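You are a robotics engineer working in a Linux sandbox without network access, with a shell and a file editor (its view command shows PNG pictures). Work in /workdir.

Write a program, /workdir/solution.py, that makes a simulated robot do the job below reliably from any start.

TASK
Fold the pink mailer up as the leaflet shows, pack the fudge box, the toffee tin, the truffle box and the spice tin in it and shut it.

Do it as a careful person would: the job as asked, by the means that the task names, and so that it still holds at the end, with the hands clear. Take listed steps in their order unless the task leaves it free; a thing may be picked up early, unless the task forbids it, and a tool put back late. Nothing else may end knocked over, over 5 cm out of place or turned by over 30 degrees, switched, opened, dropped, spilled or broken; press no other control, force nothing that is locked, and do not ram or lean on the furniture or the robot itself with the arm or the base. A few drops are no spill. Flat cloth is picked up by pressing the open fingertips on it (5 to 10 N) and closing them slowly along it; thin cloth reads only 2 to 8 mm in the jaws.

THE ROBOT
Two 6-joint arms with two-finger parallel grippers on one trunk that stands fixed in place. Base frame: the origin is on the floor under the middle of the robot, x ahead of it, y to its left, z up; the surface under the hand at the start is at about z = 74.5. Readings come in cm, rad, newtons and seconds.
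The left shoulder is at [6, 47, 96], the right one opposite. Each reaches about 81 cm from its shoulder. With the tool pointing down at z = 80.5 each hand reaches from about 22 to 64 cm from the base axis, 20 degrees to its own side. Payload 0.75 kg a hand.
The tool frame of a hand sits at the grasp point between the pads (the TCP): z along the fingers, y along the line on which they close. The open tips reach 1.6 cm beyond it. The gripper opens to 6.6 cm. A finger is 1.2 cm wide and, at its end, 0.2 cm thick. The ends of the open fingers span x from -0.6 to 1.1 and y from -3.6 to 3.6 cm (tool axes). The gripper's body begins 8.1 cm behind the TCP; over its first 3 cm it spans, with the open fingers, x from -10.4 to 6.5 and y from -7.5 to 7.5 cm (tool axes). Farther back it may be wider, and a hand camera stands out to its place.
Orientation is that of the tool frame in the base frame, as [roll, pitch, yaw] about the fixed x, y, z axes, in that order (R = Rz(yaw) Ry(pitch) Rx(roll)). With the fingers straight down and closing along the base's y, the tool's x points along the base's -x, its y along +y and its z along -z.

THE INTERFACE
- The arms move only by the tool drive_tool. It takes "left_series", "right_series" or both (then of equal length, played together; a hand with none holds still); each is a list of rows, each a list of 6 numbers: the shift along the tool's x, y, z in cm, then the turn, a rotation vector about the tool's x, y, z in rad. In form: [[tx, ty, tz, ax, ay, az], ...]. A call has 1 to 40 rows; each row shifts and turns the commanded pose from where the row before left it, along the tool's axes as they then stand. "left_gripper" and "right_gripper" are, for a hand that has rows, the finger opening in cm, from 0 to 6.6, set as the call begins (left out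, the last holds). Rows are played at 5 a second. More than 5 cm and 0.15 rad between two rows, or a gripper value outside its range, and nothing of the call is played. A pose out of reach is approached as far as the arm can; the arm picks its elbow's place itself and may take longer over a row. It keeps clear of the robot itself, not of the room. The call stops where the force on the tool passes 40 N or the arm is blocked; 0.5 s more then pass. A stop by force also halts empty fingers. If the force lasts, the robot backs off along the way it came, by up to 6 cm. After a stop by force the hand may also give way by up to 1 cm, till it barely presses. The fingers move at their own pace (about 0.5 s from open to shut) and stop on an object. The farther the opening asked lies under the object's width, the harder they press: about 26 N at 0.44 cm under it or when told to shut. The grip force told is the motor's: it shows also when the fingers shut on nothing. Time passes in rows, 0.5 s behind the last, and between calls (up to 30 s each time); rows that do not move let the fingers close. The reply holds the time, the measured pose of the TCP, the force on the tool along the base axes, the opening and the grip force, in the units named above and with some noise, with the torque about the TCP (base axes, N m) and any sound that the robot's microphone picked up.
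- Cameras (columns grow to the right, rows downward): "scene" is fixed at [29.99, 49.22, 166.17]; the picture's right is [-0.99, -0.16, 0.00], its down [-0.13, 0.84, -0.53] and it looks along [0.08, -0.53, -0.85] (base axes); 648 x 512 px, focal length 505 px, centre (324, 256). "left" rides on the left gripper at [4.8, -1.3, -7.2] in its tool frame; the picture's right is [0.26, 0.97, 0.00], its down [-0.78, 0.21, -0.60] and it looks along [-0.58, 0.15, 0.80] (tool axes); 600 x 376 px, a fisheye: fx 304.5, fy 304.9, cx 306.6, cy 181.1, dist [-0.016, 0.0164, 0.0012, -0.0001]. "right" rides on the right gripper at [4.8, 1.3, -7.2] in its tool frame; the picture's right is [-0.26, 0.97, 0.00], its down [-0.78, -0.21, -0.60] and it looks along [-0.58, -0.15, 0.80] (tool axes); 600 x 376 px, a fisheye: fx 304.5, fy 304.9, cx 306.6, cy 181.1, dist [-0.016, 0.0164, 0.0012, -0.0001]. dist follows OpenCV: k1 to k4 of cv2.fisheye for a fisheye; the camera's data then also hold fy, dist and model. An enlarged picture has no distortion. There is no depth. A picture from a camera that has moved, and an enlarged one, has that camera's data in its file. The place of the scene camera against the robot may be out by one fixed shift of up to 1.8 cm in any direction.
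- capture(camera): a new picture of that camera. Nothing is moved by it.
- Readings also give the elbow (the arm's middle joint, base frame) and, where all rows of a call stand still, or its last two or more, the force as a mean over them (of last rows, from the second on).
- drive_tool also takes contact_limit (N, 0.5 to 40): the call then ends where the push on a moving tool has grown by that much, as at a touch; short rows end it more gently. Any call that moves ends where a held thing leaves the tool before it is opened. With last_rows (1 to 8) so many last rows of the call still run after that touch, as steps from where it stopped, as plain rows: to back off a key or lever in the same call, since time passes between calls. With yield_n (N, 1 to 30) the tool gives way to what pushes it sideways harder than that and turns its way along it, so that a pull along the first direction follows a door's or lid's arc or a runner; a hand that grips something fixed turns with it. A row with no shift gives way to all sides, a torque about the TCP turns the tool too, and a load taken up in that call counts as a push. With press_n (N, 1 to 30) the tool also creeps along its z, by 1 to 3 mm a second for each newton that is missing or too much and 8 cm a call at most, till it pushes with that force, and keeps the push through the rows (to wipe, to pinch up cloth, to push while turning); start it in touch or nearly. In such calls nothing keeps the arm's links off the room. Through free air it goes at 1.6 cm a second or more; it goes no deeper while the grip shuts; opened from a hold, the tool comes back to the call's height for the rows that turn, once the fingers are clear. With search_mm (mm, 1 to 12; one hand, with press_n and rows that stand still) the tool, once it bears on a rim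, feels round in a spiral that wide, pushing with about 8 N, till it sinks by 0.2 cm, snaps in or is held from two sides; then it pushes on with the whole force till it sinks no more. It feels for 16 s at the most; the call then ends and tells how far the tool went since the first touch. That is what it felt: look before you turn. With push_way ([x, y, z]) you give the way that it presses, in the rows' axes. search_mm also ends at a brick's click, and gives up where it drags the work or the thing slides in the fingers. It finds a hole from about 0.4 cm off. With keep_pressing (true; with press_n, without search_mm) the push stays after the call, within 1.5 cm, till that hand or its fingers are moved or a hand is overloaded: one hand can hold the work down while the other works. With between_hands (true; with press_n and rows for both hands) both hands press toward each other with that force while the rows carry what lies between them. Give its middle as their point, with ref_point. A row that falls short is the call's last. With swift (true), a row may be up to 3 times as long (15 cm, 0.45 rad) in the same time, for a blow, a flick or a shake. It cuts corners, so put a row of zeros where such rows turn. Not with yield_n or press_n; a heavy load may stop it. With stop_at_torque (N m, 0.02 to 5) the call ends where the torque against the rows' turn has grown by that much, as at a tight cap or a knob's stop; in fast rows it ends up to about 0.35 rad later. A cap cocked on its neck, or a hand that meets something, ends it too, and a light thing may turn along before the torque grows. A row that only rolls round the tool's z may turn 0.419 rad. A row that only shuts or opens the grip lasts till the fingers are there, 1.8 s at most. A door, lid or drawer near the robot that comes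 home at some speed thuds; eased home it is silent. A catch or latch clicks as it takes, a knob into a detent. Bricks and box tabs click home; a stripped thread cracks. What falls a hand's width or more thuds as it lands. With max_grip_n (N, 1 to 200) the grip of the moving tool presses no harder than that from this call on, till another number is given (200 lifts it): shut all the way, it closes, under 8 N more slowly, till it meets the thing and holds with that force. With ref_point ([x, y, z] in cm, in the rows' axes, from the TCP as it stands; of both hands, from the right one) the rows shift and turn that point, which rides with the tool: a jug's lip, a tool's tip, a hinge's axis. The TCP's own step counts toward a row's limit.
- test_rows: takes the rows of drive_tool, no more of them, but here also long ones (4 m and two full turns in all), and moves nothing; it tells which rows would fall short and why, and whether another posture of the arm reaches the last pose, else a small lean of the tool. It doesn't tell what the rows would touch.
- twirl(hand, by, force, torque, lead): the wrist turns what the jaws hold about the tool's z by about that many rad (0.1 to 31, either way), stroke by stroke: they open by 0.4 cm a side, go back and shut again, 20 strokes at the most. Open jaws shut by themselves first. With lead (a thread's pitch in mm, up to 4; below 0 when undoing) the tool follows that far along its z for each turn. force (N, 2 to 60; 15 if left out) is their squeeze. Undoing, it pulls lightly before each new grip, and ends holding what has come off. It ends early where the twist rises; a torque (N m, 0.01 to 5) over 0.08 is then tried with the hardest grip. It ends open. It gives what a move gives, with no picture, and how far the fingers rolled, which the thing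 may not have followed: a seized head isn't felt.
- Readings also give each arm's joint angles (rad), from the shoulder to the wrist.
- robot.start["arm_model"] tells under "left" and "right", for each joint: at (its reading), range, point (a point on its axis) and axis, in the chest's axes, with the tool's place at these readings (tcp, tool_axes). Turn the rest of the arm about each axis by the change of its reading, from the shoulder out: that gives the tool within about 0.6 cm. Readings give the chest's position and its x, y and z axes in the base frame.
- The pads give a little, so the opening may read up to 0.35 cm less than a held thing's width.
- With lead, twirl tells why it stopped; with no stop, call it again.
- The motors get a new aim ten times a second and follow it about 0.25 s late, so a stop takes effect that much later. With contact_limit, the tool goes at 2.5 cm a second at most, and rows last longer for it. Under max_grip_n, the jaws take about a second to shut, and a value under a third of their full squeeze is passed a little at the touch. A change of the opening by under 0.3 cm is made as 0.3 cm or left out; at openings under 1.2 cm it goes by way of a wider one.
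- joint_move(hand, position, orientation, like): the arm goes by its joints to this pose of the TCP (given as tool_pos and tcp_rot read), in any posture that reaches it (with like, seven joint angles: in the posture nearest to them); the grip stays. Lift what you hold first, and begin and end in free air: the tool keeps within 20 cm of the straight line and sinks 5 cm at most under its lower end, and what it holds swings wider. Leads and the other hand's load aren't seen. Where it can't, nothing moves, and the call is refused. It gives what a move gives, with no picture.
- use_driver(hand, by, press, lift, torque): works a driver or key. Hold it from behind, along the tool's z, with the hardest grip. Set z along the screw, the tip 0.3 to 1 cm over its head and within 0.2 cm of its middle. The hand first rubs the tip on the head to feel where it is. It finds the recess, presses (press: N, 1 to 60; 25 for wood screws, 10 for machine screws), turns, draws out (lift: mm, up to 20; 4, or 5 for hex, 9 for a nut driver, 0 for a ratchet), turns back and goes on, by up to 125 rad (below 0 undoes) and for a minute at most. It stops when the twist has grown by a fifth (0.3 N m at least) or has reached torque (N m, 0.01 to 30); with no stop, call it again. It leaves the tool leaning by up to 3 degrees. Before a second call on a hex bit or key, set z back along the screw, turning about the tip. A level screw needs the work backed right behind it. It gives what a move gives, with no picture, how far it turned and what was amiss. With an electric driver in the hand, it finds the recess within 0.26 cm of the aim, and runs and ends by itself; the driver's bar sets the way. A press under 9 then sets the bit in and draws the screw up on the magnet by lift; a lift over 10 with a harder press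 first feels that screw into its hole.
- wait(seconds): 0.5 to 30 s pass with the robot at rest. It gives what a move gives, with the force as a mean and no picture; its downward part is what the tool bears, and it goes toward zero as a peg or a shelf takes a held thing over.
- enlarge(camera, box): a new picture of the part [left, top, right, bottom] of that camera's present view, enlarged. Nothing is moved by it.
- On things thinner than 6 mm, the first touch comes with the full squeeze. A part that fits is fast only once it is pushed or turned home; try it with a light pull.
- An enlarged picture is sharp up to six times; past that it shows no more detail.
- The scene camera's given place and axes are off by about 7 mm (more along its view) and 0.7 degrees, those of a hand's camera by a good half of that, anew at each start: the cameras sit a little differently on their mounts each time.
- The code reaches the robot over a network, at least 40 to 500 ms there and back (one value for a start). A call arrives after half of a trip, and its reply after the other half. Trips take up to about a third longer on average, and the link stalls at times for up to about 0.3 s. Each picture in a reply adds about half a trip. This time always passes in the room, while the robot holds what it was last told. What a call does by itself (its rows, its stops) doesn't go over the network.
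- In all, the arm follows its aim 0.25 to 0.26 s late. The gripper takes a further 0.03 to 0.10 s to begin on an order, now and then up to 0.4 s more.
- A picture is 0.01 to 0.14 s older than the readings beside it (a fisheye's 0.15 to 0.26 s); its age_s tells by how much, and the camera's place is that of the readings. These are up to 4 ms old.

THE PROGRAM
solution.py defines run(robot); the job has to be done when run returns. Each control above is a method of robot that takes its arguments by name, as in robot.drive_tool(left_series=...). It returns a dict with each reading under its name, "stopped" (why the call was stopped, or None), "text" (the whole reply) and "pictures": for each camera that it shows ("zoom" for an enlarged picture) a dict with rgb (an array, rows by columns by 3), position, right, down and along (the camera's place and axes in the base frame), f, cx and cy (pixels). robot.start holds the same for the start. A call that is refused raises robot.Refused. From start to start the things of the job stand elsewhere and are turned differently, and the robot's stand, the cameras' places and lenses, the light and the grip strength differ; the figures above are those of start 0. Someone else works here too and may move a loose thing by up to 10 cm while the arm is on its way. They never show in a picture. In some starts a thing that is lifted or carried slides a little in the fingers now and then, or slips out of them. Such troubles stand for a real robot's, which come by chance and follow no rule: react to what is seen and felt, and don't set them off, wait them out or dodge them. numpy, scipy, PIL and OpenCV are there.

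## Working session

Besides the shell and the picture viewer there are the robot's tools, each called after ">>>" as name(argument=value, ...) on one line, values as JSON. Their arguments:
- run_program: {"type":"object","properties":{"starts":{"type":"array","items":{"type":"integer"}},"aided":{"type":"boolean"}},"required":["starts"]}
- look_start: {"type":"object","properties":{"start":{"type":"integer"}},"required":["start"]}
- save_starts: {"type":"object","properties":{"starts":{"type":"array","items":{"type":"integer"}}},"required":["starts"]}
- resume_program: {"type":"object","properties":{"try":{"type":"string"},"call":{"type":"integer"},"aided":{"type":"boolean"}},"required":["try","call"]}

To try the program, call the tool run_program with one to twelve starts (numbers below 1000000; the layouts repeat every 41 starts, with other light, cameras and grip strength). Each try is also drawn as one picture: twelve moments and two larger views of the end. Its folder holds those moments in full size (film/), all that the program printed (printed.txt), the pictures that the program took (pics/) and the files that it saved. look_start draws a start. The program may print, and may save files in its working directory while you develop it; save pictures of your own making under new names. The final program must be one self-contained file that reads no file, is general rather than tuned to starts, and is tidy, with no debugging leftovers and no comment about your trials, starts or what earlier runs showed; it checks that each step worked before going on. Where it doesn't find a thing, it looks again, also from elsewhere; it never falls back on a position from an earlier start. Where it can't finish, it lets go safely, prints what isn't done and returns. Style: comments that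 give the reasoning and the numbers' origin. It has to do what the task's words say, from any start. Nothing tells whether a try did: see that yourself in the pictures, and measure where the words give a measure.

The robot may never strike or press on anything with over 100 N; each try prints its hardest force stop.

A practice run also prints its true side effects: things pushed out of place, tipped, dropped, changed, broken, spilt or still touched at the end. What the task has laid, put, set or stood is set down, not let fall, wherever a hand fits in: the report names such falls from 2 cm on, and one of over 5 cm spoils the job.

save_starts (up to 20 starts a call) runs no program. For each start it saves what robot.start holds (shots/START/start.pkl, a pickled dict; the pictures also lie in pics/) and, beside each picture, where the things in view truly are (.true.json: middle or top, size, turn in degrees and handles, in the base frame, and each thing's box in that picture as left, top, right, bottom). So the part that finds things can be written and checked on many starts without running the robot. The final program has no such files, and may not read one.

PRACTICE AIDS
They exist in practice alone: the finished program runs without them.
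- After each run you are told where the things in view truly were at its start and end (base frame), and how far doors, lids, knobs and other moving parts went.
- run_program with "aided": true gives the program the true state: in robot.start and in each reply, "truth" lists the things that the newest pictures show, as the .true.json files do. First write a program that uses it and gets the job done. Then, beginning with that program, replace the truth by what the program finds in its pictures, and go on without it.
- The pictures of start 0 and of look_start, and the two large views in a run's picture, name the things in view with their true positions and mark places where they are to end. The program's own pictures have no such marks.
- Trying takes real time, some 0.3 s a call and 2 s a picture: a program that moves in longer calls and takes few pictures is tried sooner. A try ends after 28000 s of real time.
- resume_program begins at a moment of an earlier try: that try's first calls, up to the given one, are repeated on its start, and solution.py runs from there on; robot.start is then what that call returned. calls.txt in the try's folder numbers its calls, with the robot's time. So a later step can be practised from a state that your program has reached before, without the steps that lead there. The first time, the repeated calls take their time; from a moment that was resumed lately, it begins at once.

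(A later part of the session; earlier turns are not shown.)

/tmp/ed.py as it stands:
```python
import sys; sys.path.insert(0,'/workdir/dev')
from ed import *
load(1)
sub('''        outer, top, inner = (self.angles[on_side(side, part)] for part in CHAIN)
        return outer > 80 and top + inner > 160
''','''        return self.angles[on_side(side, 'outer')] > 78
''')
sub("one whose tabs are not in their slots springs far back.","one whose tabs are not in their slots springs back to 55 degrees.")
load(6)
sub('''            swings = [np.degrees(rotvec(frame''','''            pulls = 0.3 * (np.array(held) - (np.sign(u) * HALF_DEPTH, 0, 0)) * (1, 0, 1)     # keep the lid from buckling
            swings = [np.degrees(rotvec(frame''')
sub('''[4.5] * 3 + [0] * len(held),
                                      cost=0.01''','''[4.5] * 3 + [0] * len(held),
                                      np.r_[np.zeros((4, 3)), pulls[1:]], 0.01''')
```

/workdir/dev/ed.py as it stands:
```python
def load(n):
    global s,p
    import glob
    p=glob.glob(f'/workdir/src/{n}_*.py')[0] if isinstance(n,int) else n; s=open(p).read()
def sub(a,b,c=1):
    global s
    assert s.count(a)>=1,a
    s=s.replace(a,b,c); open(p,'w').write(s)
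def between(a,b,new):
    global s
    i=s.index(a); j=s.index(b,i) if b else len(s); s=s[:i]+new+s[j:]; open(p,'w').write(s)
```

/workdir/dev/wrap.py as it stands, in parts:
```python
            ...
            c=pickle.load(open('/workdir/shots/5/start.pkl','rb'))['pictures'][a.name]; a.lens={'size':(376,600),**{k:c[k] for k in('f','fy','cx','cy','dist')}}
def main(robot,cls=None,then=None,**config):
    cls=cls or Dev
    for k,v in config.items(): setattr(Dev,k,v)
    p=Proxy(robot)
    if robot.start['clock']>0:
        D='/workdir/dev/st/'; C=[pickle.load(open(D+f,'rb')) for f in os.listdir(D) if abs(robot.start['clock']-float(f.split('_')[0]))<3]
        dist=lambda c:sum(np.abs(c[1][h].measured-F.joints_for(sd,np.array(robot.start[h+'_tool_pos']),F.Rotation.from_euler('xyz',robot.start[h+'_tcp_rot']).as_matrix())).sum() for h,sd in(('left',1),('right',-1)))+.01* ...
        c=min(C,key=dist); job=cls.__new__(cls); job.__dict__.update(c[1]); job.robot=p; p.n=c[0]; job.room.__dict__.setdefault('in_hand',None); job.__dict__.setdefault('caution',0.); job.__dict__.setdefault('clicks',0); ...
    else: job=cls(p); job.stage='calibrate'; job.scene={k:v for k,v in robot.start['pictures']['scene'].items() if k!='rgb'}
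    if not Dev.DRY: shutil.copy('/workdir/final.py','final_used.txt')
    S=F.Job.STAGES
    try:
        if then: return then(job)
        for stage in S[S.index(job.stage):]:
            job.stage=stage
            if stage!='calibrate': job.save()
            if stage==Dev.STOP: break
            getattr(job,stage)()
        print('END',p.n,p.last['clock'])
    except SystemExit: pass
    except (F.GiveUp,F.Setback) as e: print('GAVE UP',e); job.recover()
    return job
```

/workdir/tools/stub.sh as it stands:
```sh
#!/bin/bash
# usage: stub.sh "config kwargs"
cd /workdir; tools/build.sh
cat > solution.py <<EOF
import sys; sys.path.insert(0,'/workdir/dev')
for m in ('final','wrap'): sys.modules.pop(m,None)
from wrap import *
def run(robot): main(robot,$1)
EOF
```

```bash
cd /workdir; cat > /tmp/w/e.py <<'EOF'
from ed import *
load('/workdir/dev/wrap.py')
sub("def main(robot,cls=None,then=None,**config):\n","""def main(robot,cls=None,then=None,QUIET=False,**config):
    if QUIET:
        import contextlib
        with open('log.txt','w',buffering=1) as f,contextlib.redirect_stdout(f): j=main(robot,cls,then,**config); print('cpu',round(time.process_time()))
        print(*open('log.txt').readlines()[-3:]); return j
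""")
EOF
tools/py /tmp/w/e.py; tools/stub.sh "QUIET=True,VERBOSE=8,TRUTH=False,PEEK=('roll_in','seat','reseat'),CAM=None,MAXTRY={'lock_sides':4,'raise_sides':4,'fold_ears':4,'raise_front_wall':7,'raise_back_wall':7,'shut':9,'pack':4}"; STOP=pack timeout 300 tools/py tools/dry.py 4 | tail -5; (for i in $(seq 1 60); do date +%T; top -b -n1 | sed -n '1p;8,10p'; sleep 60; done > /tmp/w/top.log 2>&1 &)
```

```text
== 4
pry 0 l4.3 l0.2 r1.9 r0.2: tilt 1 l4.3 l0.2 r1.9: drag 0: pry 0 l1.1 l0.2 r1.2 r0.3: tilt 1 l1.1 r1.2 r0.3: fold_ear 0 l0.5: fold_ear 0 l0.5: fold_ear 0 r0.6: fold_ear 0 r0.5: lift_side 0 l1.6: lift_side 0 r1.6: turn 0: turn 0 r0.4 r0.1: reseat 1 r0.1: reseat 2 r0.1: reseat 3 r0.1: reseat 4 r0.1: lock_second_side 0 l0.9 l0.1: reseat 1 l0.1: reseat 2 l0.1: reseat 3 l0.1: reseat 4 l0.1: END 272 739.6
 cpu 30
```

>>> run_program(starts=[0,2,4,6,8,9,13,16,17,19], aided=true)

```text
start 0: the program ran to its end; ended at 984 s after 394 calls; force stops 0; side effects: none; picture: runs/140_start0/film.png
truly, at the start (base frame, cm): pink mailer middle [33.8, -8.0, 74.6], turned -91.0 degrees; fudge box middle [55.5, 30.8, 76.3], turned 78.0 degrees; pink mailer inside top [34.2, -8.0, 74.8], turned -91.0 degrees; toffee tin middle [46.9, 33.2, 76.3], turned 67.0 degrees; truffle box middle [57.4, -50.8, 76.3], turned 63.0 degrees; spice tin middle [49.7, -46.2, 76.3], turned 52.0 degrees; pink mailer right back ear middle [42.1, -19.6, 74.6], turned to 0.0 degrees (shut 90.0, open 0.0); pink mailer right inner wall middle [33.6, -26.7, 74.6], turned to 0.0 degrees (shut 90.0, open 0.0); pink mailer right wall top middle [33.7, -23.5, 74.6], turned to 0.0 degrees (shut 90.0, open 0.0); pink mailer right outer wall middle [33.7, -20.3, 74.6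], turned to -0.0 degrees (shut 90.0, open 0.0); pink mailer right lid wing middle [50.8, -18.5, 74.6], turned to 0.0 degrees (shut 90.0, open 0.0); pink mailer left front ear middle [25.5, 3.6, 74.6], turned to -0.0 degrees (shut 90.0, open 0.0); pink mailer left wall top middle [34.0, 7.5, 74.6], turned to 0.0 degrees (shut 90.0, open 0.0); pink mailer left outer wall middle [33.9, 4.2, 74.6], turned to -0.0 degrees (shut 90.0, open 0.0); pink mailer left inner wall middle [34.0, 10.7, 74.6], turned to 0.0 degrees (shut 90.0, open 0.0); pink mailer left back ear middle [42.4, 3.4, 74.6], turned to 0.0 degrees (shut 90.0, open 0.0)
truly, at the end (base frame, cm): pink mailer middle [35.2, 0.5, 74.6], turned -86.0 degrees; pink mailer left front ear middle [31.4, 9.2, 77.4], turned to 89.5 degrees (shut 90.0, open 0.0); pink mailer right wall top middle [35.8, -8.5, 80.5], turned to 89.2 degrees (shut 90.0, open 0.0); pink mailer left wall top middle [34.5, 9.5, 80.4], turned to 91.6 degrees (shut 90.0, open 0.0); pink mailer front wall middle [29.5, 0.1, 77.5], turned to 89.5 degrees (shut 90.0, open 0.0); pink mailer tuck flap middle [29.8, 0.1, 77.4], turned to 88.0 degrees (shut 90.0, open 0.0); pink mailer left lid wing middle [34.7, 8.7, 78.1], turned to 88.9 degrees (shut 90.0, open 0.0); pink mailer left outer wall middle [34.5, 9.8, 77.6], turned to 89.5 degrees (shut 90.0, open 0.0); pink mailer left inner wall middle [34.6, 9.1, 77.6], turned to 87.7 degrees (shut 90.0, open 0.0); pink mailer lid middle [35.2, 0.5, 80.2], turned to 91.5 degrees (shut 90.0, open 0.0); pink mailer right lid wing middle [35.8, -7.7, 78.1], turned to 88.9 degrees (shut 90.0, open 0.0); pink mailer right inner wall middle [35.8, -8.1, 77.6], turned to 90.0 degrees (shut 90.0, open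 0.0); pink mailer right outer wall middle [35.9, -8.8, 77.6], turned to 89.5 degrees (shut 90.0, open 0.0); pink mailer back wall middle [40.8, 0.9, 77.6], turned to 90.9 degrees (shut 90.0, open 0.0); first sweets board middle [51.2, 32.0, 74.9], turned 74.0 degrees; mailer leaflet middle [78.0, -11.9, 87.8], turned -95.0 degrees
truly, parts that move: pink mailer right back ear turns from 90 (shut) to 0 (open) degrees: 0 at the start, 0 to 90 on the way, 89.5 at the end; pink mailer right inner wall turns from 90 (shut) to 0 (open) degrees: 0 at the start, -0.7 to 109.8 on the way, 90 at the end; pink mailer right wall top turns from 90 (shut) to 0 (open) degrees: 0 at the start, -0.7 to 99.2 on the way, 89.2 at the end; pink mailer right outer wall turns from 90 (shut) to 0 (open) degrees: -0 at the start, -3.7 to 90.4 on the way, 89.5 at the end; pink mailer right lid wing turns from 90 (shut) to 0 (open) degrees: 0 at the start, 0 to 104 on the way, 88.9 at the end; pink mailer left front ear turns from 90 (shut) to 0 (open) degrees: -0 at the start, -0 to 89.9 on the way, 89.5 at the end; pink mailer left wall top turns from 90 (shut) to 0 (open) degrees: 0 at the start, -0.3 to 96.1 on the way, 91.6 at the end; pink mailer left outer wall turns from 90 (shut) to 0 (open) degrees: -0 at the start, -0 to 90 on the way, 89.5 at the end
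 394 t983 [35.2,0.5,364] lid=92 flap=88 | 0.58 ±flap10  VIS flap=140/88 LW=82/89
 END 394 983.1
 cpu 86

start 2: the program ran to its end; ended at 970 s after 411 calls; force stops 1, the hardest at 53 N; side effects: none; picture: runs/140_start2/film.png
truly, at the start (base frame, cm): pink mailer middle [28.4, -8.3, 74.6], turned -88.0 degrees; fudge box middle [54.8, 22.1, 76.3], turned 98.0 degrees; pink mailer inside top [28.8, -8.3, 74.8], turned -88.0 degrees; toffee tin middle [45.8, 21.5, 76.3], turned 87.0 degrees; truffle box middle [47.7, -41.3, 76.3], turned 151.0 degrees; spice tin middle [42.8, -48.9, 76.3], turned 140.0 degrees; second sweets board middle [45.3, -45.1, 74.9], turned 147.0 degrees; pink mailer left back ear middle [36.5, 3.4, 74.6], turned to 0.0 degrees (shut 90.0, open 0.0); pink mailer left outer wall middle [28.1, 4.0, 74.6], turned to -0.0 degrees (shut 90.0, open 0.0); pink mailer left wall top middle [28.0, 7.2, 74.6], turned to 0.0 degrees (shut 90.0, open 0.0); pink mailer left inner wall middle [27.9, 10.4, 74.6], turned to 0.0 degrees (shut 90.0, open 0.0); pink mailer left lid wing middle [45.1, 2.5, 74.6], turned to 0.0 degrees (shut 90.0, open 0.0); pink mailer back wall middle [37.0, -8.0, 74.6], turned to -0.0 degrees (shut 90.0, open 0.0); pink mailer left front ear middle [19.7, 3.0, 74.6], turned to -0.0 degrees (shut 90.0, open 0.0); pink mailer lid middle [45.3, -7.8, 74.6], turned to -0.0 degrees (shut 90.0, open 0.0); pink mailer right inner wall middle [28.9, -26.9, 74.6], turned to 0.0 degrees (shut 90.0, open 0.0)
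truly, at the end (base frame, cm): pink mailer middle [34.1, 0.2, 74.6], turned -81.0 degrees; pink mailer right wall top middle [35.5, -8.7, 80.5], turned to 89.8 degrees (shut 90.0, open 0.0); pink mailer left wall top middle [32.6, 9.1, 80.5], turned to 86.0 degrees (shut 90.0, open 0.0); pink mailer lid middle [34.1, 0.2, 80.2], turned to 91.3 degrees (shut 90.0, open 0.0); pink mailer left lid wing middle [32.8, 8.3, 78.1], turned to 88.9 degrees (shut 90.0, open 0.0); pink mailer right lid wing middle [35.4, -8.0, 78.1], turned to 88.9 degrees (shut 90.0, open 0.0); pink mailer back wall middle [39.6, 1.0, 77.6], turned to 91.1 degrees (shut 90.0, open 0.0); pink mailer left inner wall middle [32.7, 8.7, 77.6], turned to 93.3 degrees (shut 90.0, open 0.0); pink mailer left outer wall middle [32.6, 9.4, 77.6], turned to 89.5 degrees (shut 90.0, open 0.0); pink mailer front wall middle [28.4, -0.7, 77.5], turned to 89.3 degrees (shut 90.0, open 0.0); pink mailer right inner wall middle [35.4, -8.4, 77.6], turned to 89.5 degrees (shut 90.0, open 0.0); pink mailer tuck flap middle [28.7, -0.7, 77.4], turned to 88.2 degrees (shut 90.0, open 0.0); pink mailer right outer wall middle [35.5, -9.1, 77.6], turned to 89.5 degrees (shut 90.0, open 0.0); first sweets board middle [50.3, 21.8, 74.9], turned 94.0 degrees; mailer leaflet middle [71.4, -8.5, 87.8], turned -94.0 degrees
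truly, parts that move: pink mailer left back ear turns from 90 (shut) to 0 (open) degrees: 0 at the start, 0 to 90 on the way, 89.5 at the end; pink mailer left outer wall turns from 90 (shut) to 0 (open) degrees: -0 at the start, -0 to 90.4 on the way, 89.5 at the end; pink mailer left wall top turns from 90 (shut) to 0 (open) degrees: 0 at the start, -0.8 to 97.3 on the way, 86 at the end; pink mailer left inner wall turns from 90 (shut) to 0 (open) degrees: 0 at the start, -0.8 to 109.7 on the way, 93.3 at the end; pink mailer left lid wing turns from 90 (shut) to 0 (open) degrees: 0 at the start, 0 to 88.9 on the way, 88.9 at the end; pink mailer back wall turns from 90 (shut) to 0 (open) degrees: -0 at the start, -0 to 91.3 on the way, 91.1 at the end; pink mailer left front ear turns from 90 (shut) to 0 (open) degrees: -0 at the start, -0 to 90.4 on the way, 89.5 at the end; pink mailer lid turns from 90 (shut) to 0 (open) degrees: -0 at the start, -4.1 to 91.4 on the way, 91.3 at the end
press_lid 4:  411 t969 [34.1,0.2,369] lid=91 RW=89 | 0.67 [-0.5  0.2  0.4] VIS RF=95/90
 END 411 969.3
 cpu 90

start 4: the program ran to its end; ended at 940 s after 372 calls; force stops 0; side effects: none; picture: runs/140_start4/film.png
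truly, at the start (base frame, cm): pink mailer middle [30.1, -4.8, 74.6], turned -80.0 degrees; fudge box middle [41.5, 29.6, 76.3], turned -81.0 degrees; pink mailer inside top [30.5, -4.7, 74.8], turned -80.0 degrees; toffee tin middle [50.4, 30.3, 76.3], turned -92.0 degrees; truffle box middle [49.1, -49.2, 76.3], turned 33.0 degrees; spice tin middle [44.7, -41.4, 76.3], turned 22.0 degrees; pink mailer left back ear middle [36.5, 8.0, 74.6], turned to 0.0 degrees (shut 90.0, open 0.0); pink mailer left wall top middle [27.5, 10.5, 74.6], turned to 0.0 degrees (shut 90.0, open 0.0); pink mailer left outer wall middle [28.0, 7.3, 74.6], turned to -0.0 degrees (shut 90.0, open 0.0); pink mailer left inner wall middle [27.0, 13.6, 74.6], turned to 0.0 degrees (shut 90.0, open 0.0); pink mailer right inner wall middle [33.3, -23.2, 74.6], turned to 0.0 degrees (shut 90.0, open 0.0); pink mailer right wall top middle [32.7, -20.0, 74.6], turned to 0.0 degrees (shut 90.0, open 0.0); pink mailer left lid wing middle [45.2, 8.3, 74.6], turned to 0.0 degrees (shut 90.0, open 0.0); pink mailer right back ear middle [40.4, -14.7, 74.6], turned to 0.0 degrees (shut 90.0, open 0.0); pink mailer right outer wall middle [32.2, -16.8, 74.6], turned to -0.0 degrees (shut 90.0, open 0.0); pink mailer left front ear middle [19.9, 5.1, 74.6], turned to -0.0 degrees (shut 90.0, open 0.0)
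truly, at the end (base frame, cm): pink mailer middle [35.5, 1.0, 74.6], turned -87.0 degrees; pink mailer right wall top middle [36.1, -8.0, 80.5], turned to 89.6 degrees (shut 90.0, open 0.0); pink mailer left wall top middle [35.0, 10.0, 80.5], turned to 89.1 degrees (shut 90.0, open 0.0); pink mailer front wall middle [29.9, 0.6, 77.5], turned to 89.3 degrees (shut 90.0, open 0.0); pink mailer lid middle [35.6, 1.0, 80.2], turned to 91.3 degrees (shut 90.0, open 0.0); pink mailer tuck flap middle [30.2, 0.7, 77.4], turned to 88.2 degrees (shut 90.0, open 0.0); pink mailer right lid wing middle [36.1, -7.2, 78.1], turned to 88.9 degrees (shut 90.0, open 0.0); pink mailer right inner wall middle [36.1, -7.7, 77.6], turned to 89.7 degrees (shut 90.0, open 0.0); pink mailer right outer wall middle [36.1, -8.4, 77.6], turned to 89.5 degrees (shut 90.0, open 0.0); pink mailer left lid wing middle [35.1, 9.2, 78.1], turned to 88.9 degrees (shut 90.0, open 0.0); pink mailer left inner wall middle [35.0, 9.6, 77.6], turned to 90.2 degrees (shut 90.0, open 0.0); pink mailer left outer wall middle [35.0, 10.3, 77.6], turned to 89.5 degrees (shut 90.0, open 0.0); pink mailer back wall middle [41.1, 1.3, 77.6], turned to 91.1 degrees (shut 90.0, open 0.0); first sweets board middle [45.9, 29.9, 74.9], turned -85.0 degrees; mailer leaflet middle [73.2, 3.1, 87.8], turned -80.0 degrees
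truly, parts that move: pink mailer left back ear turns from 90 (shut) to 0 (open) degrees: 0 at the start, 0 to 89.9 on the way, 89.5 at the end; pink mailer left wall top turns from 90 (shut) to 0 (open) degrees: 0 at the start, -0.9 to 92.1 on the way, 89.1 at the end; pink mailer left outer wall turns from 90 (shut) to 0 (open) degrees: -0 at the start, -0.4 to 90.4 on the way, 89.5 at the end; pink mailer left inner wall turns from 90 (shut) to 0 (open) degrees: 0 at the start, -0.9 to 106.4 on the way, 90.2 at the end; pink mailer right inner wall turns from 90 (shut) to 0 (open) degrees: 0 at the start, 0 to 109.6 on the way, 89.7 at the end; pink mailer right wall top turns from 90 (shut) to 0 (open) degrees: 0 at the start, -0.2 to 99.5 on the way, 89.6 at the end; pink mailer left lid wing turns from 90 (shut) to 0 (open) degrees: 0 at the start, 0 to 88.9 on the way, 88.9 at the end; pink mailer right back ear turns from 90 (shut) to 0 (open) degrees: 0 at the start, 0 to 90 on the way, 89.5 at the end
press_lid 4:  372 t939 [35.5,1.0,363] lid=91 flap=88 | 0.61  VIS LW=76/89
 END 372 939.0
 cpu 79

start 6: the program ran to its end; ended at 1002 s after 392 calls; force stops 0; side effects: none; picture: runs/140_start6/film.png
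truly, at the start (base frame, cm): pink mailer middle [34.4, -4.7, 74.6], turned -98.0 degrees; fudge box middle [45.0, 29.7, 76.3], turned -71.0 degrees; pink mailer inside top [34.8, -4.8, 74.8], turned -98.0 degrees; toffee tin middle [53.7, 32.0, 76.3], turned -82.0 degrees; truffle box middle [54.5, -45.3, 76.3], turned 40.0 degrees; spice tin middle [49.2, -38.0, 76.3], turned 29.0 degrees; pink mailer right back ear middle [41.0, -17.3, 74.6], turned to 0.0 degrees (shut 90.0, open 0.0); pink mailer right inner wall middle [31.7, -23.2, 74.6], turned to 0.0 degrees (shut 90.0, open 0.0); pink mailer right wall top middle [32.1, -20.1, 74.6], turned to 0.0 degrees (shut 90.0, open 0.0); pink mailer right lid wing middle [49.7, -17.4, 74.6], turned to 0.0 degrees (shut 90.0, open 0.0); pink mailer right outer wall middle [32.6, -16.8, 74.6], turned to -0.0 degrees (shut 90.0, open 0.0); pink mailer left wall top middle [36.6, 10.6, 74.6], turned to 0.0 degrees (shut 90.0, open 0.0); pink mailer left outer wall middle [36.1, 7.4, 74.6], turned to -0.0 degrees (shut 90.0, open 0.0); pink mailer left inner wall middle [37.1, 13.7, 74.6], turned to 0.0 degrees (shut 90.0, open 0.0); pink mailer left front ear middle [27.7, 7.8, 74.6], turned to -0.0 degrees (shut 90.0, open 0.0); pink mailer left back ear middle [44.4, 5.4, 74.6], turned to 0.0 degrees (shut 90.0, open 0.0)
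truly, at the end (base frame, cm): pink mailer middle [36.2, 0.4, 74.6], turned -87.0 degrees; pink mailer left wall top middle [35.7, 9.4, 80.4], turned to 91.2 degrees (shut 90.0, open 0.0); pink mailer right wall top middle [36.8, -8.6, 80.5], turned to 89.4 degrees (shut 90.0, open 0.0); pink mailer left lid wing middle [35.8, 8.6, 78.1], turned to 88.9 degrees (shut 90.0, open 0.0); pink mailer front wall middle [30.6, 0.0, 77.5], turned to 89.5 degrees (shut 90.0, open 0.0); pink mailer left inner wall middle [35.7, 9.0, 77.6], turned to 88.1 degrees (shut 90.0, open 0.0); pink mailer left outer wall middle [35.7, 9.7, 77.6], turned to 89.5 degrees (shut 90.0, open 0.0); pink mailer tuck flap middle [30.9, 0.1, 77.4], turned to 88.1 degrees (shut 90.0, open 0.0); pink mailer lid middle [36.3, 0.4, 80.2], turned to 91.5 degrees (shut 90.0, open 0.0); pink mailer right lid wing middle [36.8, -7.8, 78.1], turned to 88.9 degrees (shut 90.0, open 0.0); pink mailer back wall middle [41.8, 0.7, 77.6], turned to 91.0 degrees (shut 90.0, open 0.0); pink mailer right inner wall middle [36.7, -8.2, 77.6], turned to 89.9 degrees (shut 90.0, open 0.0); pink mailer right outer wall middle [36.8, -9.0, 77.6], turned to 89.5 degrees (shut 90.0, open 0.0); first sweets board middle [49.4, 30.8, 74.9], turned -75.0 degrees; mailer leaflet middle [79.6, -1.7, 87.8], turned -95.0 degrees
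truly, parts that move: pink mailer right back ear turns from 90 (shut) to 0 (open) degrees: 0 at the start, 0 to 89.9 on the way, 89.5 at the end; pink mailer right inner wall turns from 90 (shut) to 0 (open) degrees: 0 at the start, -0.1 to 109.4 on the way, 89.9 at the end; pink mailer right wall top turns from 90 (shut) to 0 (open) degrees: 0 at the start, -0.3 to 98.7 on the way, 89.4 at the end; pink mailer right lid wing turns from 90 (shut) to 0 (open) degrees: 0 at the start, -1 to 104.4 on the way, 88.9 at the end; pink mailer right outer wall turns from 90 (shut) to 0 (open) degrees: -0 at the start, -2.3 to 90.3 on the way, 89.5 at the end; pink mailer left wall top turns from 90 (shut) to 0 (open) degrees: 0 at the start, -0.3 to 96 on the way, 91.2 at the end; pink mailer left outer wall turns from 90 (shut) to 0 (open) degrees: -0 at the start, -0 to 90.3 on the way, 89.5 at the end; pink mailer left inner wall turns from 90 (shut) to 0 (open) degrees: 0 at the start, 0 to 102.9 on the way, 88.1 at the end
press_lid 4:  392 t1002 [36.2,0.4,363]  | 0.65 [-0.5  0.1  1. ] 
 END 392 1001.7
 cpu 79

start 8: the program ran to its end; ended at 1042 s after 369 calls; force stops 0; side effects: none; picture: runs/140_start8/film.png
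truly, at the start (base frame, cm): pink mailer middle [30.1, -9.0, 74.6], turned -91.0 degrees; fudge box middle [47.5, 28.4, 76.3], turned 21.0 degrees; pink mailer inside top [30.5, -9.0, 74.8], turned -91.0 degrees; toffee tin middle [44.9, 37.0, 76.3], turned 10.0 degrees; truffle box middle [52.7, -41.3, 76.3], turned 113.0 degrees; spice tin middle [44.2, -44.3, 76.3], turned 102.0 degrees; pink mailer right wall top middle [29.8, -24.5, 74.6], turned to 0.0 degrees (shut 90.0, open 0.0); pink mailer right inner wall middle [29.7, -27.7, 74.6], turned to 0.0 degrees (shut 90.0, open 0.0); pink mailer right outer wall middle [29.8, -21.3, 74.6], turned to -0.0 degrees (shut 90.0, open 0.0); pink mailer right back ear middle [38.3, -20.7, 74.6], turned to 0.0 degrees (shut 90.0, open 0.0); pink mailer left inner wall middle [30.4, 9.7, 74.6], turned to 0.0 degrees (shut 90.0, open 0.0); pink mailer left wall top middle [30.4, 6.5, 74.6], turned to 0.0 degrees (shut 90.0, open 0.0); pink mailer right front ear middle [21.4, -20.3, 74.6], turned to -0.0 degrees (shut 90.0, open 0.0); pink mailer right lid wing middle [46.9, -19.7, 74.6], turned to 0.0 degrees (shut 90.0, open 0.0); pink mailer left outer wall middle [30.3, 3.2, 74.6], turned to -0.0 degrees (shut 90.0, open 0.0); pink mailer left back ear middle [38.7, 2.3, 74.6], turned to 0.0 degrees (shut 90.0, open 0.0)
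truly, at the end (base frame, cm): pink mailer middle [35.4, 0.3, 74.6], turned -85.0 degrees; pink mailer left front ear middle [31.5, 9.0, 77.4], turned to 89.5 degrees (shut 90.0, open 0.0); pink mailer left wall top middle [34.6, 9.3, 80.4], turned to 92.3 degrees (shut 90.0, open 0.0); pink mailer front wall middle [29.7, -0.2, 77.5], turned to 89.5 degrees (shut 90.0, open 0.0); pink mailer right wall top middle [36.1, -8.7, 80.4], turned to 92.4 degrees (shut 90.0, open 0.0); pink mailer tuck flap middle [30.0, -0.2, 77.4], turned to 88.1 degrees (shut 90.0, open 0.0); pink mailer left lid wing middle [34.8, 8.5, 78.1], turned to 88.9 degrees (shut 90.0, open 0.0); pink mailer left outer wall middle [34.6, 9.6, 77.6], turned to 89.5 degrees (shut 90.0, open 0.0); pink mailer left inner wall middle [34.7, 8.9, 77.6], turned to 87.0 degrees (shut 90.0, open 0.0); pink mailer lid middle [35.4, 0.3, 80.2], turned to 91.5 degrees (shut 90.0, open 0.0); pink mailer right lid wing middle [36.1, -7.9, 78.1], turned to 88.9 degrees (shut 90.0, open 0.0); pink mailer right inner wall middle [36.1, -8.3, 77.6], turned to 86.9 degrees (shut 90.0, open 0.0); pink mailer right outer wall middle [36.1, -9.0, 77.6], turned to 89.5 degrees (shut 90.0, open 0.0); pink mailer back wall middle [40.9, 0.7, 77.6], turned to 91.0 degrees (shut 90.0, open 0.0); mailer leaflet middle [72.8, -9.9, 87.8], turned -89.0 degrees; first sweets board middle [46.2, 32.7, 74.9], turned 17.0 degrees
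truly, parts that move: pink mailer right wall top turns from 90 (shut) to 0 (open) degrees: 0 at the start, -0.4 to 99.2 on the way, 92.4 at the end; pink mailer right inner wall turns from 90 (shut) to 0 (open) degrees: 0 at the start, -0.3 to 110 on the way, 86.9 at the end; pink mailer right outer wall turns from 90 (shut) to 0 (open) degrees: -0 at the start, -4.4 to 90.4 on the way, 89.5 at the end; pink mailer right back ear turns from 90 (shut) to 0 (open) degrees: 0 at the start, 0 to 90 on the way, 89.5 at the end; pink mailer left inner wall turns from 90 (shut) to 0 (open) degrees: 0 at the start, -0.4 to 107.7 on the way, 87 at the end; pink mailer left wall top turns from 90 (shut) to 0 (open) degrees: 0 at the start, -0.5 to 94.1 on the way, 92.3 at the end; pink mailer right front ear turns from 90 (shut) to 0 (open) degrees: -0 at the start, -0 to 90 on the way, 89.5 at the end; pink mailer right lid wing turns from 90 (shut) to 0 (open) degrees: 0 at the start, 0 to 105.3 on the way, 88.9 at the end
 369 t1040 [35.4,0.3,365] front=90 | 0.63 ±RW5  VIS RW=76/89
 END 369 1040.5
 cpu 83

start 9: the program ran to its end; ended at 1000 s after 408 calls; force stops 0; side effects: none; picture: runs/140_start9/film.png
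truly, at the start (base frame, cm): pink mailer middle [34.6, -11.1, 74.6], turned -102.0 degrees; fudge box middle [41.2, 34.3, 76.3], turned 146.0 degrees; pink mailer inside top [35.0, -11.2, 74.8], turned -102.0 degrees; toffee tin middle [35.6, 27.3, 76.3], turned 135.0 degrees; truffle box middle [51.2, -48.5, 76.3], turned 105.0 degrees; spice tin middle [42.4, -50.2, 76.3], turned 94.0 degrees; pink mailer left wall top middle [38.0, 4.0, 74.6], turned to 0.0 degrees (shut 90.0, open 0.0); pink mailer left outer wall middle [37.3, 0.8, 74.6], turned to -0.0 degrees (shut 90.0, open 0.0); pink mailer left inner wall middle [38.7, 7.1, 74.6], turned to 0.0 degrees (shut 90.0, open 0.0); pink mailer left front ear middle [28.9, 1.9, 74.6], turned to -0.0 degrees (shut 90.0, open 0.0); pink mailer left back ear middle [45.3, -1.7, 74.6], turned to 0.0 degrees (shut 90.0, open 0.0); pink mailer right back ear middle [40.4, -24.1, 74.6], turned to 0.0 degrees (shut 90.0, open 0.0); pink mailer right lid wing middle [49.0, -24.9, 74.6], turned to 0.0 degrees (shut 90.0, open 0.0); pink mailer right wall top middle [31.3, -26.2, 74.6], turned to 0.0 degrees (shut 90.0, open 0.0); pink mailer front wall middle [26.3, -9.3, 74.6], turned to 0.0 degrees (shut 90.0, open 0.0); pink mailer right outer wall middle [32.0, -23.1, 74.6], turned to -0.0 degrees (shut 90.0, open 0.0)
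truly, at the end (base frame, cm): pink mailer middle [36.0, 0.8, 74.6], turned -82.0 degrees; pink mailer left wall top middle [34.8, 9.8, 80.4], turned to 92.7 degrees (shut 90.0, open 0.0); pink mailer right wall top middle [37.2, -8.1, 80.5], turned to 90.5 degrees (shut 90.0, open 0.0); pink mailer lid middle [36.0, 0.8, 80.2], turned to 91.2 degrees (shut 90.0, open 0.0); pink mailer left lid wing middle [34.9, 9.0, 78.1], turned to 88.9 degrees (shut 90.0, open 0.0); pink mailer right front ear middle [34.0, -8.5, 77.5], turned to 89.5 degrees (shut 90.0, open 0.0); pink mailer right lid wing middle [37.1, -7.3, 78.1], turned to 88.9 degrees (shut 90.0, open 0.0); pink mailer left inner wall middle [34.8, 9.4, 77.6], turned to 86.6 degrees (shut 90.0, open 0.0); pink mailer back wall middle [41.5, 1.6, 77.6], turned to 91.2 degrees (shut 90.0, open 0.0); pink mailer left outer wall middle [34.7, 10.1, 77.6], turned to 89.5 degrees (shut 90.0, open 0.0); pink mailer right inner wall middle [37.1, -7.7, 77.6], turned to 88.8 degrees (shut 90.0, open 0.0); pink mailer right outer wall middle [37.2, -8.4, 77.6], turned to 89.5 degrees (shut 90.0, open 0.0); pink mailer front wall middle [30.4, 0.1, 77.5], turned to 89.2 degrees (shut 90.0, open 0.0); pink mailer tuck flap middle [30.7, 0.1, 77.4], turned to 88.4 degrees (shut 90.0, open 0.0); first sweets board middle [38.4, 30.8, 74.9], turned 142.0 degrees; mailer leaflet middle [79.2, -8.4, 87.8], turned -96.0 degrees
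truly, parts that move: pink mailer left wall top turns from 90 (shut) to 0 (open) degrees: 0 at the start, -0.5 to 94.6 on the way, 92.7 at the end; pink mailer left outer wall turns from 90 (shut) to 0 (open) degrees: -0 at the start, -0 to 90 on the way, 89.5 at the end; pink mailer left inner wall turns from 90 (shut) to 0 (open) degrees: 0 at the start, -0.4 to 105.3 on the way, 86.6 at the end; pink mailer left front ear turns from 90 (shut) to 0 (open) degrees: -0 at the start, -0 to 89.8 on the way, 89.5 at the end; pink mailer left back ear turns from 90 (shut) to 0 (open) degrees: 0 at the start, 0 to 89.6 on the way, 89.5 at the end; pink mailer right back ear turns from 90 (shut) to 0 (open) degrees: 0 at the start, 0 to 90 on the way, 89.5 at the end; pink mailer right lid wing turns from 90 (shut) to 0 (open) degrees: 0 at the start, 0 to 106 on the way, 88.9 at the end; pink mailer right wall top turns from 90 (shut) to 0 (open) degrees: 0 at the start, -0.3 to 99.4 on the way, 90.5 at the end
press_lid 4:  408 t1000 [36.0,0.8,368] lid=91 LF=96~ | 0.59  
 END 408 999.7
 cpu 85

start 13: the program ran to its end; ended at 1045 s after 440 calls; force stops 0; side effects: none; picture: runs/140_start13/film.png
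truly, at the start (base frame, cm): pink mailer middle [29.4, 2.1, 74.6], turned -99.0 degrees; fudge box middle [42.4, 38.9, 76.3], turned -92.0 degrees; pink mailer inside top [29.8, 2.0, 74.8], turned -99.0 degrees; toffee tin middle [51.4, 37.9, 76.3], turned -103.0 degrees; truffle box middle [36.0, -30.4, 76.3], turned 100.0 degrees; spice tin middle [27.0, -31.3, 76.3], turned 89.0 degrees; pink mailer left wall top middle [31.9, 17.4, 74.6], turned to 0.0 degrees (shut 90.0, open 0.0); pink mailer left outer wall middle [31.4, 14.2, 74.6], turned to -0.0 degrees (shut 90.0, open 0.0); pink mailer left inner wall middle [32.5, 20.5, 74.6], turned to 0.0 degrees (shut 90.0, open 0.0); pink mailer left back ear middle [39.6, 12.0, 74.6], turned to 0.0 degrees (shut 90.0, open 0.0); pink mailer left front ear middle [23.0, 14.8, 74.6], turned to -0.0 degrees (shut 90.0, open 0.0); pink mailer right outer wall middle [27.4, -10.0, 74.6], turned to -0.0 degrees (shut 90.0, open 0.0); pink mailer right wall top middle [26.8, -13.2, 74.6], turned to 0.0 degrees (shut 90.0, open 0.0); pink mailer right inner wall middle [26.3, -16.3, 74.6], turned to 0.0 degrees (shut 90.0, open 0.0); pink mailer right front ear middle [19.2, -7.8, 74.6], turned to -0.0 degrees (shut 90.0, open 0.0); pink mailer right back ear middle [35.8, -10.6, 74.6], turned to 0.0 degrees (shut 90.0, open 0.0)
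truly, at the end (base frame, cm): pink mailer left wall top middle [35.0, 8.9, 80.4], turned to 90.9 degrees (shut 90.0, open 0.0); pink mailer right wall top middle [38.2, -8.8, 80.5], turned to 89.6 degrees (shut 90.0, open 0.0); pink mailer left lid wing middle [35.1, 8.2, 78.1], turned to 88.9 degrees (shut 90.0, open 0.0); pink mailer left outer wall middle [34.9, 9.3, 77.6], turned to 89.5 degrees (shut 90.0, open 0.0); pink mailer left inner wall middle [35.0, 8.6, 77.6], turned to 88.4 degrees (shut 90.0, open 0.0); pink mailer lid middle [36.6, 0.1, 80.2], turned to 91.3 degrees (shut 90.0, open 0.0); pink mailer right lid wing middle [38.1, -8.0, 78.1], turned to 88.9 degrees (shut 90.0, open 0.0); pink mailer right inner wall middle [38.1, -8.4, 77.6], turned to 89.7 degrees (shut 90.0, open 0.0); pink mailer right outer wall middle [38.2, -9.1, 77.6], turned to 89.5 degrees (shut 90.0, open 0.0); pink mailer front wall middle [31.0, -0.9, 77.5], turned to 89.3 degrees (shut 90.0, open 0.0); pink mailer tuck flap middle [31.3, -0.9, 77.4], turned to 88.2 degrees (shut 90.0, open 0.0); pink mailer back wall middle [42.1, 1.1, 77.6], turned to 91.1 degrees (shut 90.0, open 0.0); second sweets board middle [31.5, -30.8, 74.9], turned 96.0 degrees; first sweets board middle [46.9, 38.4, 74.9], turned -96.0 degrees; mailer leaflet middle [70.6, 2.8, 87.8], turned -93.0 degrees
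truly, parts that move: pink mailer left wall top turns from 90 (shut) to 0 (open) degrees: 0 at the start, -0.2 to 91.4 on the way, 90.9 at the end; pink mailer left outer wall turns from 90 (shut) to 0 (open) degrees: -0 at the start, -0 to 90.3 on the way, 89.5 at the end; pink mailer left inner wall turns from 90 (shut) to 0 (open) degrees: 0 at the start, -0.2 to 105.1 on the way, 88.4 at the end; pink mailer left back ear turns from 90 (shut) to 0 (open) degrees: 0 at the start, 0 to 94.1 on the way, 89.5 at the end; pink mailer left front ear turns from 90 (shut) to 0 (open) degrees: -0 at the start, -0 to 94.1 on the way, 89.5 at the end; pink mailer right outer wall turns from 90 (shut) to 0 (open) degrees: -0 at the start, -2.7 to 90.4 on the way, 89.5 at the end; pink mailer right wall top turns from 90 (shut) to 0 (open) degrees: 0 at the start, -0.2 to 99.2 on the way, 89.6 at the end; pink mailer right inner wall turns from 90 (shut) to 0 (open) degrees: 0 at the start, 0 to 109.8 on the way, 89.7 at the end
 440 t1044 [36.6,0.1,10] lid=91 | 0.65 ±RW4  VIS LW=104/89 RW=75/89
 END 440 1044.3
 cpu 97

start 16: the program ran to its end; ended at 1088 s after 383 calls; force stops 0; side effects: none; picture: runs/140_start16/film.png
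truly, at the start (base frame, cm): pink mailer middle [31.5, 1.5, 74.6], turned -91.0 degrees; fudge box middle [49.9, 43.3, 76.3], turned 174.0 degrees; pink mailer inside top [31.9, 1.5, 74.8], turned -91.0 degrees; toffee tin middle [48.4, 34.5, 76.3], turned 163.0 degrees; truffle box middle [52.1, -31.4, 76.3], turned 24.0 degrees; spice tin middle [49.0, -22.9, 76.3], turned 13.0 degrees; pink mailer right outer wall middle [31.3, -10.7, 74.6], turned to -0.0 degrees (shut 90.0, open 0.0); pink mailer right back ear middle [39.8, -10.0, 74.6], turned to 0.0 degrees (shut 90.0, open 0.0); pink mailer right wall top middle [31.3, -13.9, 74.6], turned to 0.0 degrees (shut 90.0, open 0.0); pink mailer right inner wall middle [31.3, -17.1, 74.6], turned to 0.0 degrees (shut 90.0, open 0.0); pink mailer back wall middle [40.0, 1.5, 74.6], turned to -0.0 degrees (shut 90.0, open 0.0); pink mailer right front ear middle [22.9, -9.9, 74.6], turned to -0.0 degrees (shut 90.0, open 0.0); pink mailer right lid wing middle [48.4, -8.9, 74.6], turned to 0.0 degrees (shut 90.0, open 0.0); pink mailer front wall middle [22.9, 1.6, 74.6], turned to 0.0 degrees (shut 90.0, open 0.0); pink mailer lid middle [48.4, 1.4, 74.6], turned to -0.0 degrees (shut 90.0, open 0.0); pink mailer left inner wall middle [31.6, 20.2, 74.6], turned to 0.0 degrees (shut 90.0, open 0.0)
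truly, at the end (base frame, cm): pink mailer middle [34.8, 0.5, 74.6], turned -81.0 degrees; pink mailer left wall top middle [33.3, 9.4, 80.5], turned to 85.4 degrees (shut 90.0, open 0.0); pink mailer right wall top middle [36.2, -8.4, 80.4], turned to 91.3 degrees (shut 90.0, open 0.0); pink mailer lid middle [34.8, 0.5, 80.2], turned to 91.4 degrees (shut 90.0, open 0.0); pink mailer left lid wing middle [33.5, 8.6, 78.1], turned to 88.9 degrees (shut 90.0, open 0.0); pink mailer left inner wall middle [33.4, 9.0, 77.7], turned to 93.8 degrees (shut 90.0, open 0.0); pink mailer left outer wall middle [33.3, 9.7, 77.6], turned to 89.5 degrees (shut 90.0, open 0.0); pink mailer back wall middle [40.3, 1.4, 77.6], turned to 91.1 degrees (shut 90.0, open 0.0); pink mailer right lid wing middle [36.2, -7.7, 78.1], turned to 88.9 degrees (shut 90.0, open 0.0); pink mailer right inner wall middle [36.2, -8.1, 77.6], turned to 88.0 degrees (shut 90.0, open 0.0); pink mailer front wall middle [29.2, -0.5, 77.5], turned to 89.4 degrees (shut 90.0, open 0.0); pink mailer tuck flap middle [29.5, -0.4, 77.4], turned to 88.2 degrees (shut 90.0, open 0.0); pink mailer right outer wall middle [36.3, -8.8, 77.6], turned to 89.5 degrees (shut 90.0, open 0.0); mailer leaflet middle [72.6, -3.3, 87.8], turned -87.0 degrees; first sweets board middle [49.2, 38.9, 74.9], turned 170.0 degrees; second sweets board middle [50.6, -27.1, 74.9], turned 20.0 degrees
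truly, parts that move: pink mailer right outer wall turns from 90 (shut) to 0 (open) degrees: -0 at the start, -7.1 to 90.4 on the way, 89.5 at the end; pink mailer right back ear turns from 90 (shut) to 0 (open) degrees: 0 at the start, 0 to 89.9 on the way, 89.5 at the end; pink mailer right wall top turns from 90 (shut) to 0 (open) degrees: 0 at the start, -0.4 to 98.9 on the way, 91.3 at the end; pink mailer right inner wall turns from 90 (shut) to 0 (open) degrees: 0 at the start, -0.3 to 107.3 on the way, 88 at the end; pink mailer back wall turns from 90 (shut) to 0 (open) degrees: -0 at the start, -0 to 91.3 on the way, 91.1 at the end; pink mailer right front ear turns from 90 (shut) to 0 (open) degrees: -0 at the start, -0 to 89.9 on the way, 89.5 at the end; pink mailer right lid wing turns from 90 (shut) to 0 (open) degrees: 0 at the start, 0 to 106.4 on the way, 88.9 at the end; pink mailer front wall turns from 90 (shut) to 0 (open) degrees: 0 at the start, 0 to 90.1 on the way, 89.4 at the end
press_lid 4:  383 t1086 [34.8,0.5,9] lid=91 | 0.60  VIS RW=35/89
 END 383 1085.9
 cpu 86

start 17: the program ran to its end; ended at 1007 s after 423 calls; force stops 0; side effects: none; picture: runs/140_start17/film.png
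truly, at the start (base frame, cm): pink mailer middle [29.1, 5.5, 74.6], turned -90.0 degrees; fudge box middle [45.1, 36.4, 76.3], turned 102.0 degrees; pink mailer inside top [29.5, 5.5, 74.8], turned -90.0 degrees; toffee tin middle [36.2, 35.2, 76.3], turned 91.0 degrees; truffle box middle [38.6, -27.6, 76.3], turned 168.0 degrees; spice tin middle [36.1, -36.3, 76.3], turned 157.0 degrees; pink mailer right back ear middle [37.5, -5.9, 74.6], turned to 0.0 degrees (shut 90.0, open 0.0); pink mailer right inner wall middle [29.1, -13.1, 74.6], turned to 0.0 degrees (shut 90.0, open 0.0); pink mailer right wall top middle [29.1, -9.9, 74.6], turned to 0.0 degrees (shut 90.0, open 0.0); pink mailer right lid wing middle [46.2, -4.8, 74.6], turned to 0.0 degrees (shut 90.0, open 0.0); pink mailer right outer wall middle [29.1, -6.7, 74.6], turned to -0.0 degrees (shut 90.0, open 0.0); pink mailer left outer wall middle [29.1, 17.8, 74.6], turned to -0.0 degrees (shut 90.0, open 0.0); second sweets board middle [37.4, -32.0, 74.9], turned 164.0 degrees; pink mailer left back ear middle [37.5, 17.0, 74.6], turned to 0.0 degrees (shut 90.0, open 0.0); pink mailer left wall top middle [29.1, 21.0, 74.6], turned to 0.0 degrees (shut 90.0, open 0.0); pink mailer back wall middle [37.7, 5.6, 74.6], turned to -0.0 degrees (shut 90.0, open 0.0)
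truly, at the end (base frame, cm): pink mailer middle [26.3, -1.7, 74.6], turned -69.0 degrees; pink mailer right wall top middle [29.6, -10.1, 80.4], turned to 92.8 degrees (shut 90.0, open 0.0); pink mailer left wall top middle [23.0, 6.7, 80.4], turned to 91.0 degrees (shut 90.0, open 0.0); pink mailer lid middle [26.3, -1.7, 80.2], turned to 91.4 degrees (shut 90.0, open 0.0); pink mailer front wall middle [21.0, -3.8, 77.5], turned to 89.5 degrees (shut 90.0, open 0.0); pink mailer tuck flap middle [21.3, -3.7, 77.4], turned to 88.1 degrees (shut 90.0, open 0.0); pink mailer right lid wing middle [29.3, -9.4, 78.1], turned to 88.9 degrees (shut 90.0, open 0.0); pink mailer right inner wall middle [29.4, -9.8, 77.6], turned to 86.5 degrees (shut 90.0, open 0.0); pink mailer right outer wall middle [29.7, -10.4, 77.6], turned to 89.5 degrees (shut 90.0, open 0.0); pink mailer left lid wing middle [23.3, 6.0, 78.1], turned to 88.9 degrees (shut 90.0, open 0.0); pink mailer left inner wall middle [23.1, 6.3, 77.6], turned to 88.3 degrees (shut 90.0, open 0.0); pink mailer left outer wall middle [22.9, 7.0, 77.6], turned to 89.5 degrees (shut 90.0, open 0.0); pink mailer back wall middle [31.5, 0.3, 77.6], turned to 91.0 degrees (shut 90.0, open 0.0); second sweets board middle [37.4, -32.0, 74.9], turned 164.0 degrees
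truly, parts that move: pink mailer right back ear turns from 90 (shut) to 0 (open) degrees: 0 at the start, 0 to 90 on the way, 89.5 at the end; pink mailer right inner wall turns from 90 (shut) to 0 (open) degrees: 0 at the start, -0.3 to 109.1 on the way, 86.5 at the end; pink mailer right wall top turns from 90 (shut) to 0 (open) degrees: 0 at the start, -0.4 to 99.4 on the way, 92.8 at the end; pink mailer right lid wing turns from 90 (shut) to 0 (open) degrees: 0 at the start, -0.6 to 102.5 on the way, 88.9 at the end; pink mailer right outer wall turns from 90 (shut) to 0 (open) degrees: -0 at the start, -0 to 90.4 on the way, 89.5 at the end; pink mailer left outer wall turns from 90 (shut) to 0 (open) degrees: -0 at the start, -4.3 to 90.3 on the way, 89.5 at the end; pink mailer left back ear turns from 90 (shut) to 0 (open) degrees: 0 at the start, -0.3 to 89.8 on the way, 89.5 at the end; pink mailer left wall top turns from 90 (shut) to 0 (open) degrees: 0 at the start, -0.5 to 92.4 on the way, 91 at the end
press_lid 7:  423 t1007 [26.3,-1.7,21] lid=91 flap=88 | 0.60 [ 0.1 -0.5  0.5] 
 END 423 1006.6
 cpu 108

start 19: the program ran to its end; ended at 1257 s after 544 calls; force stops 4, the hardest at 56 N; side effects: none; picture: runs/140_start19/film.png
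truly, at the start (base frame, cm): pink mailer middle [23.0, 6.0, 74.6], turned -94.0 degrees; fudge box middle [41.4, 44.6, 76.3], turned -100.0 degrees; pink mailer inside top [23.4, 6.0, 74.8], turned -94.0 degrees; toffee tin middle [50.2, 42.4, 76.3], turned -111.0 degrees; truffle box middle [44.3, -33.9, 76.3], turned 29.0 degrees; spice tin middle [40.4, -25.8, 76.3], turned 18.0 degrees; pink mailer right back ear middle [30.6, -6.0, 74.6], turned to 0.0 degrees (shut 90.0, open 0.0); pink mailer right lid wing middle [39.2, -5.5, 74.6], turned to 0.0 degrees (shut 90.0, open 0.0); pink mailer right outer wall middle [22.1, -6.2, 74.6], turned to -0.0 degrees (shut 90.0, open 0.0); pink mailer right wall top middle [21.9, -9.4, 74.6], turned to 0.0 degrees (shut 90.0, open 0.0); pink mailer lid middle [39.9, 4.8, 74.6], turned to -0.0 degrees (shut 90.0, open 0.0); pink mailer right inner wall middle [21.7, -12.6, 74.6], turned to 0.0 degrees (shut 90.0, open 0.0); pink mailer back wall middle [31.5, 5.4, 74.6], turned to -0.0 degrees (shut 90.0, open 0.0); first sweets board middle [45.8, 43.5, 74.9], turned -104.0 degrees; pink mailer tuck flap middle [47.9, 4.3, 74.6], turned to -0.0 degrees (shut 90.0, open 0.0); pink mailer left lid wing middle [40.7, 15.1, 74.6], turned to 0.0 degrees (shut 90.0, open 0.0)
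truly, at the end (base frame, cm): pink mailer middle [35.0, 1.2, 74.6], turned -80.0 degrees; pink mailer right wall top middle [36.6, -7.6, 80.4], turned to 92.7 degrees (shut 90.0, open 0.0); pink mailer left wall top middle [33.3, 10.1, 80.5], turned to 86.7 degrees (shut 90.0, open 0.0); pink mailer left front ear middle [30.2, 9.5, 77.5], turned to 89.5 degrees (shut 90.0, open 0.0); pink mailer right front ear middle [33.5, -8.2, 77.5], turned to 89.5 degrees (shut 90.0, open 0.0); pink mailer front wall middle [29.4, 0.2, 77.5], turned to 89.2 degrees (shut 90.0, open 0.0); pink mailer tuck flap middle [29.7, 0.3, 77.4], turned to 88.3 degrees (shut 90.0, open 0.0); pink mailer right lid wing middle [36.5, -6.9, 78.1], turned to 88.9 degrees (shut 90.0, open 0.0); pink mailer lid middle [35.0, 1.3, 80.2], turned to 91.2 degrees (shut 90.0, open 0.0); pink mailer left lid wing middle [33.5, 9.4, 78.1], turned to 88.9 degrees (shut 90.0, open 0.0); pink mailer right inner wall middle [36.5, -7.2, 77.6], turned to 86.6 degrees (shut 90.0, open 0.0); pink mailer right outer wall middle [36.7, -8.0, 77.6], turned to 89.5 degrees (shut 90.0, open 0.0); pink mailer left inner wall middle [33.4, 9.7, 77.6], turned to 92.6 degrees (shut 90.0, open 0.0); pink mailer left outer wall middle [33.3, 10.4, 77.6], turned to 89.5 degrees (shut 90.0, open 0.0); pink mailer back wall middle [40.5, 2.3, 77.6], turned to 91.2 degrees (shut 90.0, open 0.0); second sweets board middle [42.3, -29.8, 74.9], turned 25.0 degrees
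truly, parts that move: pink mailer right back ear turns from 90 (shut) to 0 (open) degrees: 0 at the start, 0 to 90 on the way, 89.5 at the end; pink mailer right lid wing turns from 90 (shut) to 0 (open) degrees: 0 at the start, 0 to 103.1 on the way, 88.9 at the end; pink mailer right outer wall turns from 90 (shut) to 0 (open) degrees: -0 at the start, -0 to 90.4 on the way, 89.5 at the end; pink mailer right wall top turns from 90 (shut) to 0 (open) degrees: 0 at the start, -0.6 to 99.2 on the way, 92.7 at the end; pink mailer lid turns from 90 (shut) to 0 (open) degrees: -0 at the start, -7.8 to 91.2 on the way, 91.2 at the end; pink mailer right inner wall turns from 90 (shut) to 0 (open) degrees: 0 at the start, -0.5 to 100.4 on the way, 86.6 at the end; pink mailer back wall turns from 90 (shut) to 0 (open) degrees: -0 at the start, -0 to 91.3 on the way, 91.2 at the end; pink mailer tuck flap turns from 90 (shut) to 0 (open) degrees: -0 at the start, -1.5 to 115.4 on the way, 88.3 at the end
press_lid 4:  544 t1257 [35.0,1.2,10] front=89 lid=91 flap=88 LW=89 | 0.68  VIS LW=82/89
 END 544 1257.0
 cpu 117
```

```bash
sed -n '16,20p;61,65p;121,125p' /tmp/w/top.log
```

```text
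00:50:37
top - 00:50:37 up 1 day,  5:18,  0 users,  load average: 0.61, 0.35, 0.26
18618 agent     20   0  466996 159564  51456 R  98.1   3.9   0:03.93 python3.13
18626 agent     20   0  495760 188360  51456 R  98.1   4.6   0:04.15 python3.13
  427 root      20   0   22240  15616   5556 S   9.8   0.4  19:53.09 python3.13
00:59:39
top - 00:59:39 up 1 day,  5:27,  0 users,  load average: 0.55, 0.59, 0.42
    1 root      10 -10   80472  24776  10132 S   0.0   0.6   3:46.12 process_a+
    2 root      20   0       0      0      0 S   0.0   0.0   0:00.02 kthreadd
    3 root      20   0       0      0      0 S   0.0   0.0   0:00.00 pool_work+
01:11:42
top - 01:11:42 up 1 day,  5:39,  0 users,  load average: 0.37, 0.51, 0.47
18593 agent     20   0  437616 130588  51548 S  54.5   3.2   1:15.26 python3.13
  427 root      20   0   22240  15616   5556 S   5.0   0.4  20:10.79 python3.13
    1 root      10 -10   81068  25632  10132 S   0.0   0.6   3:50.09 process_a+
```

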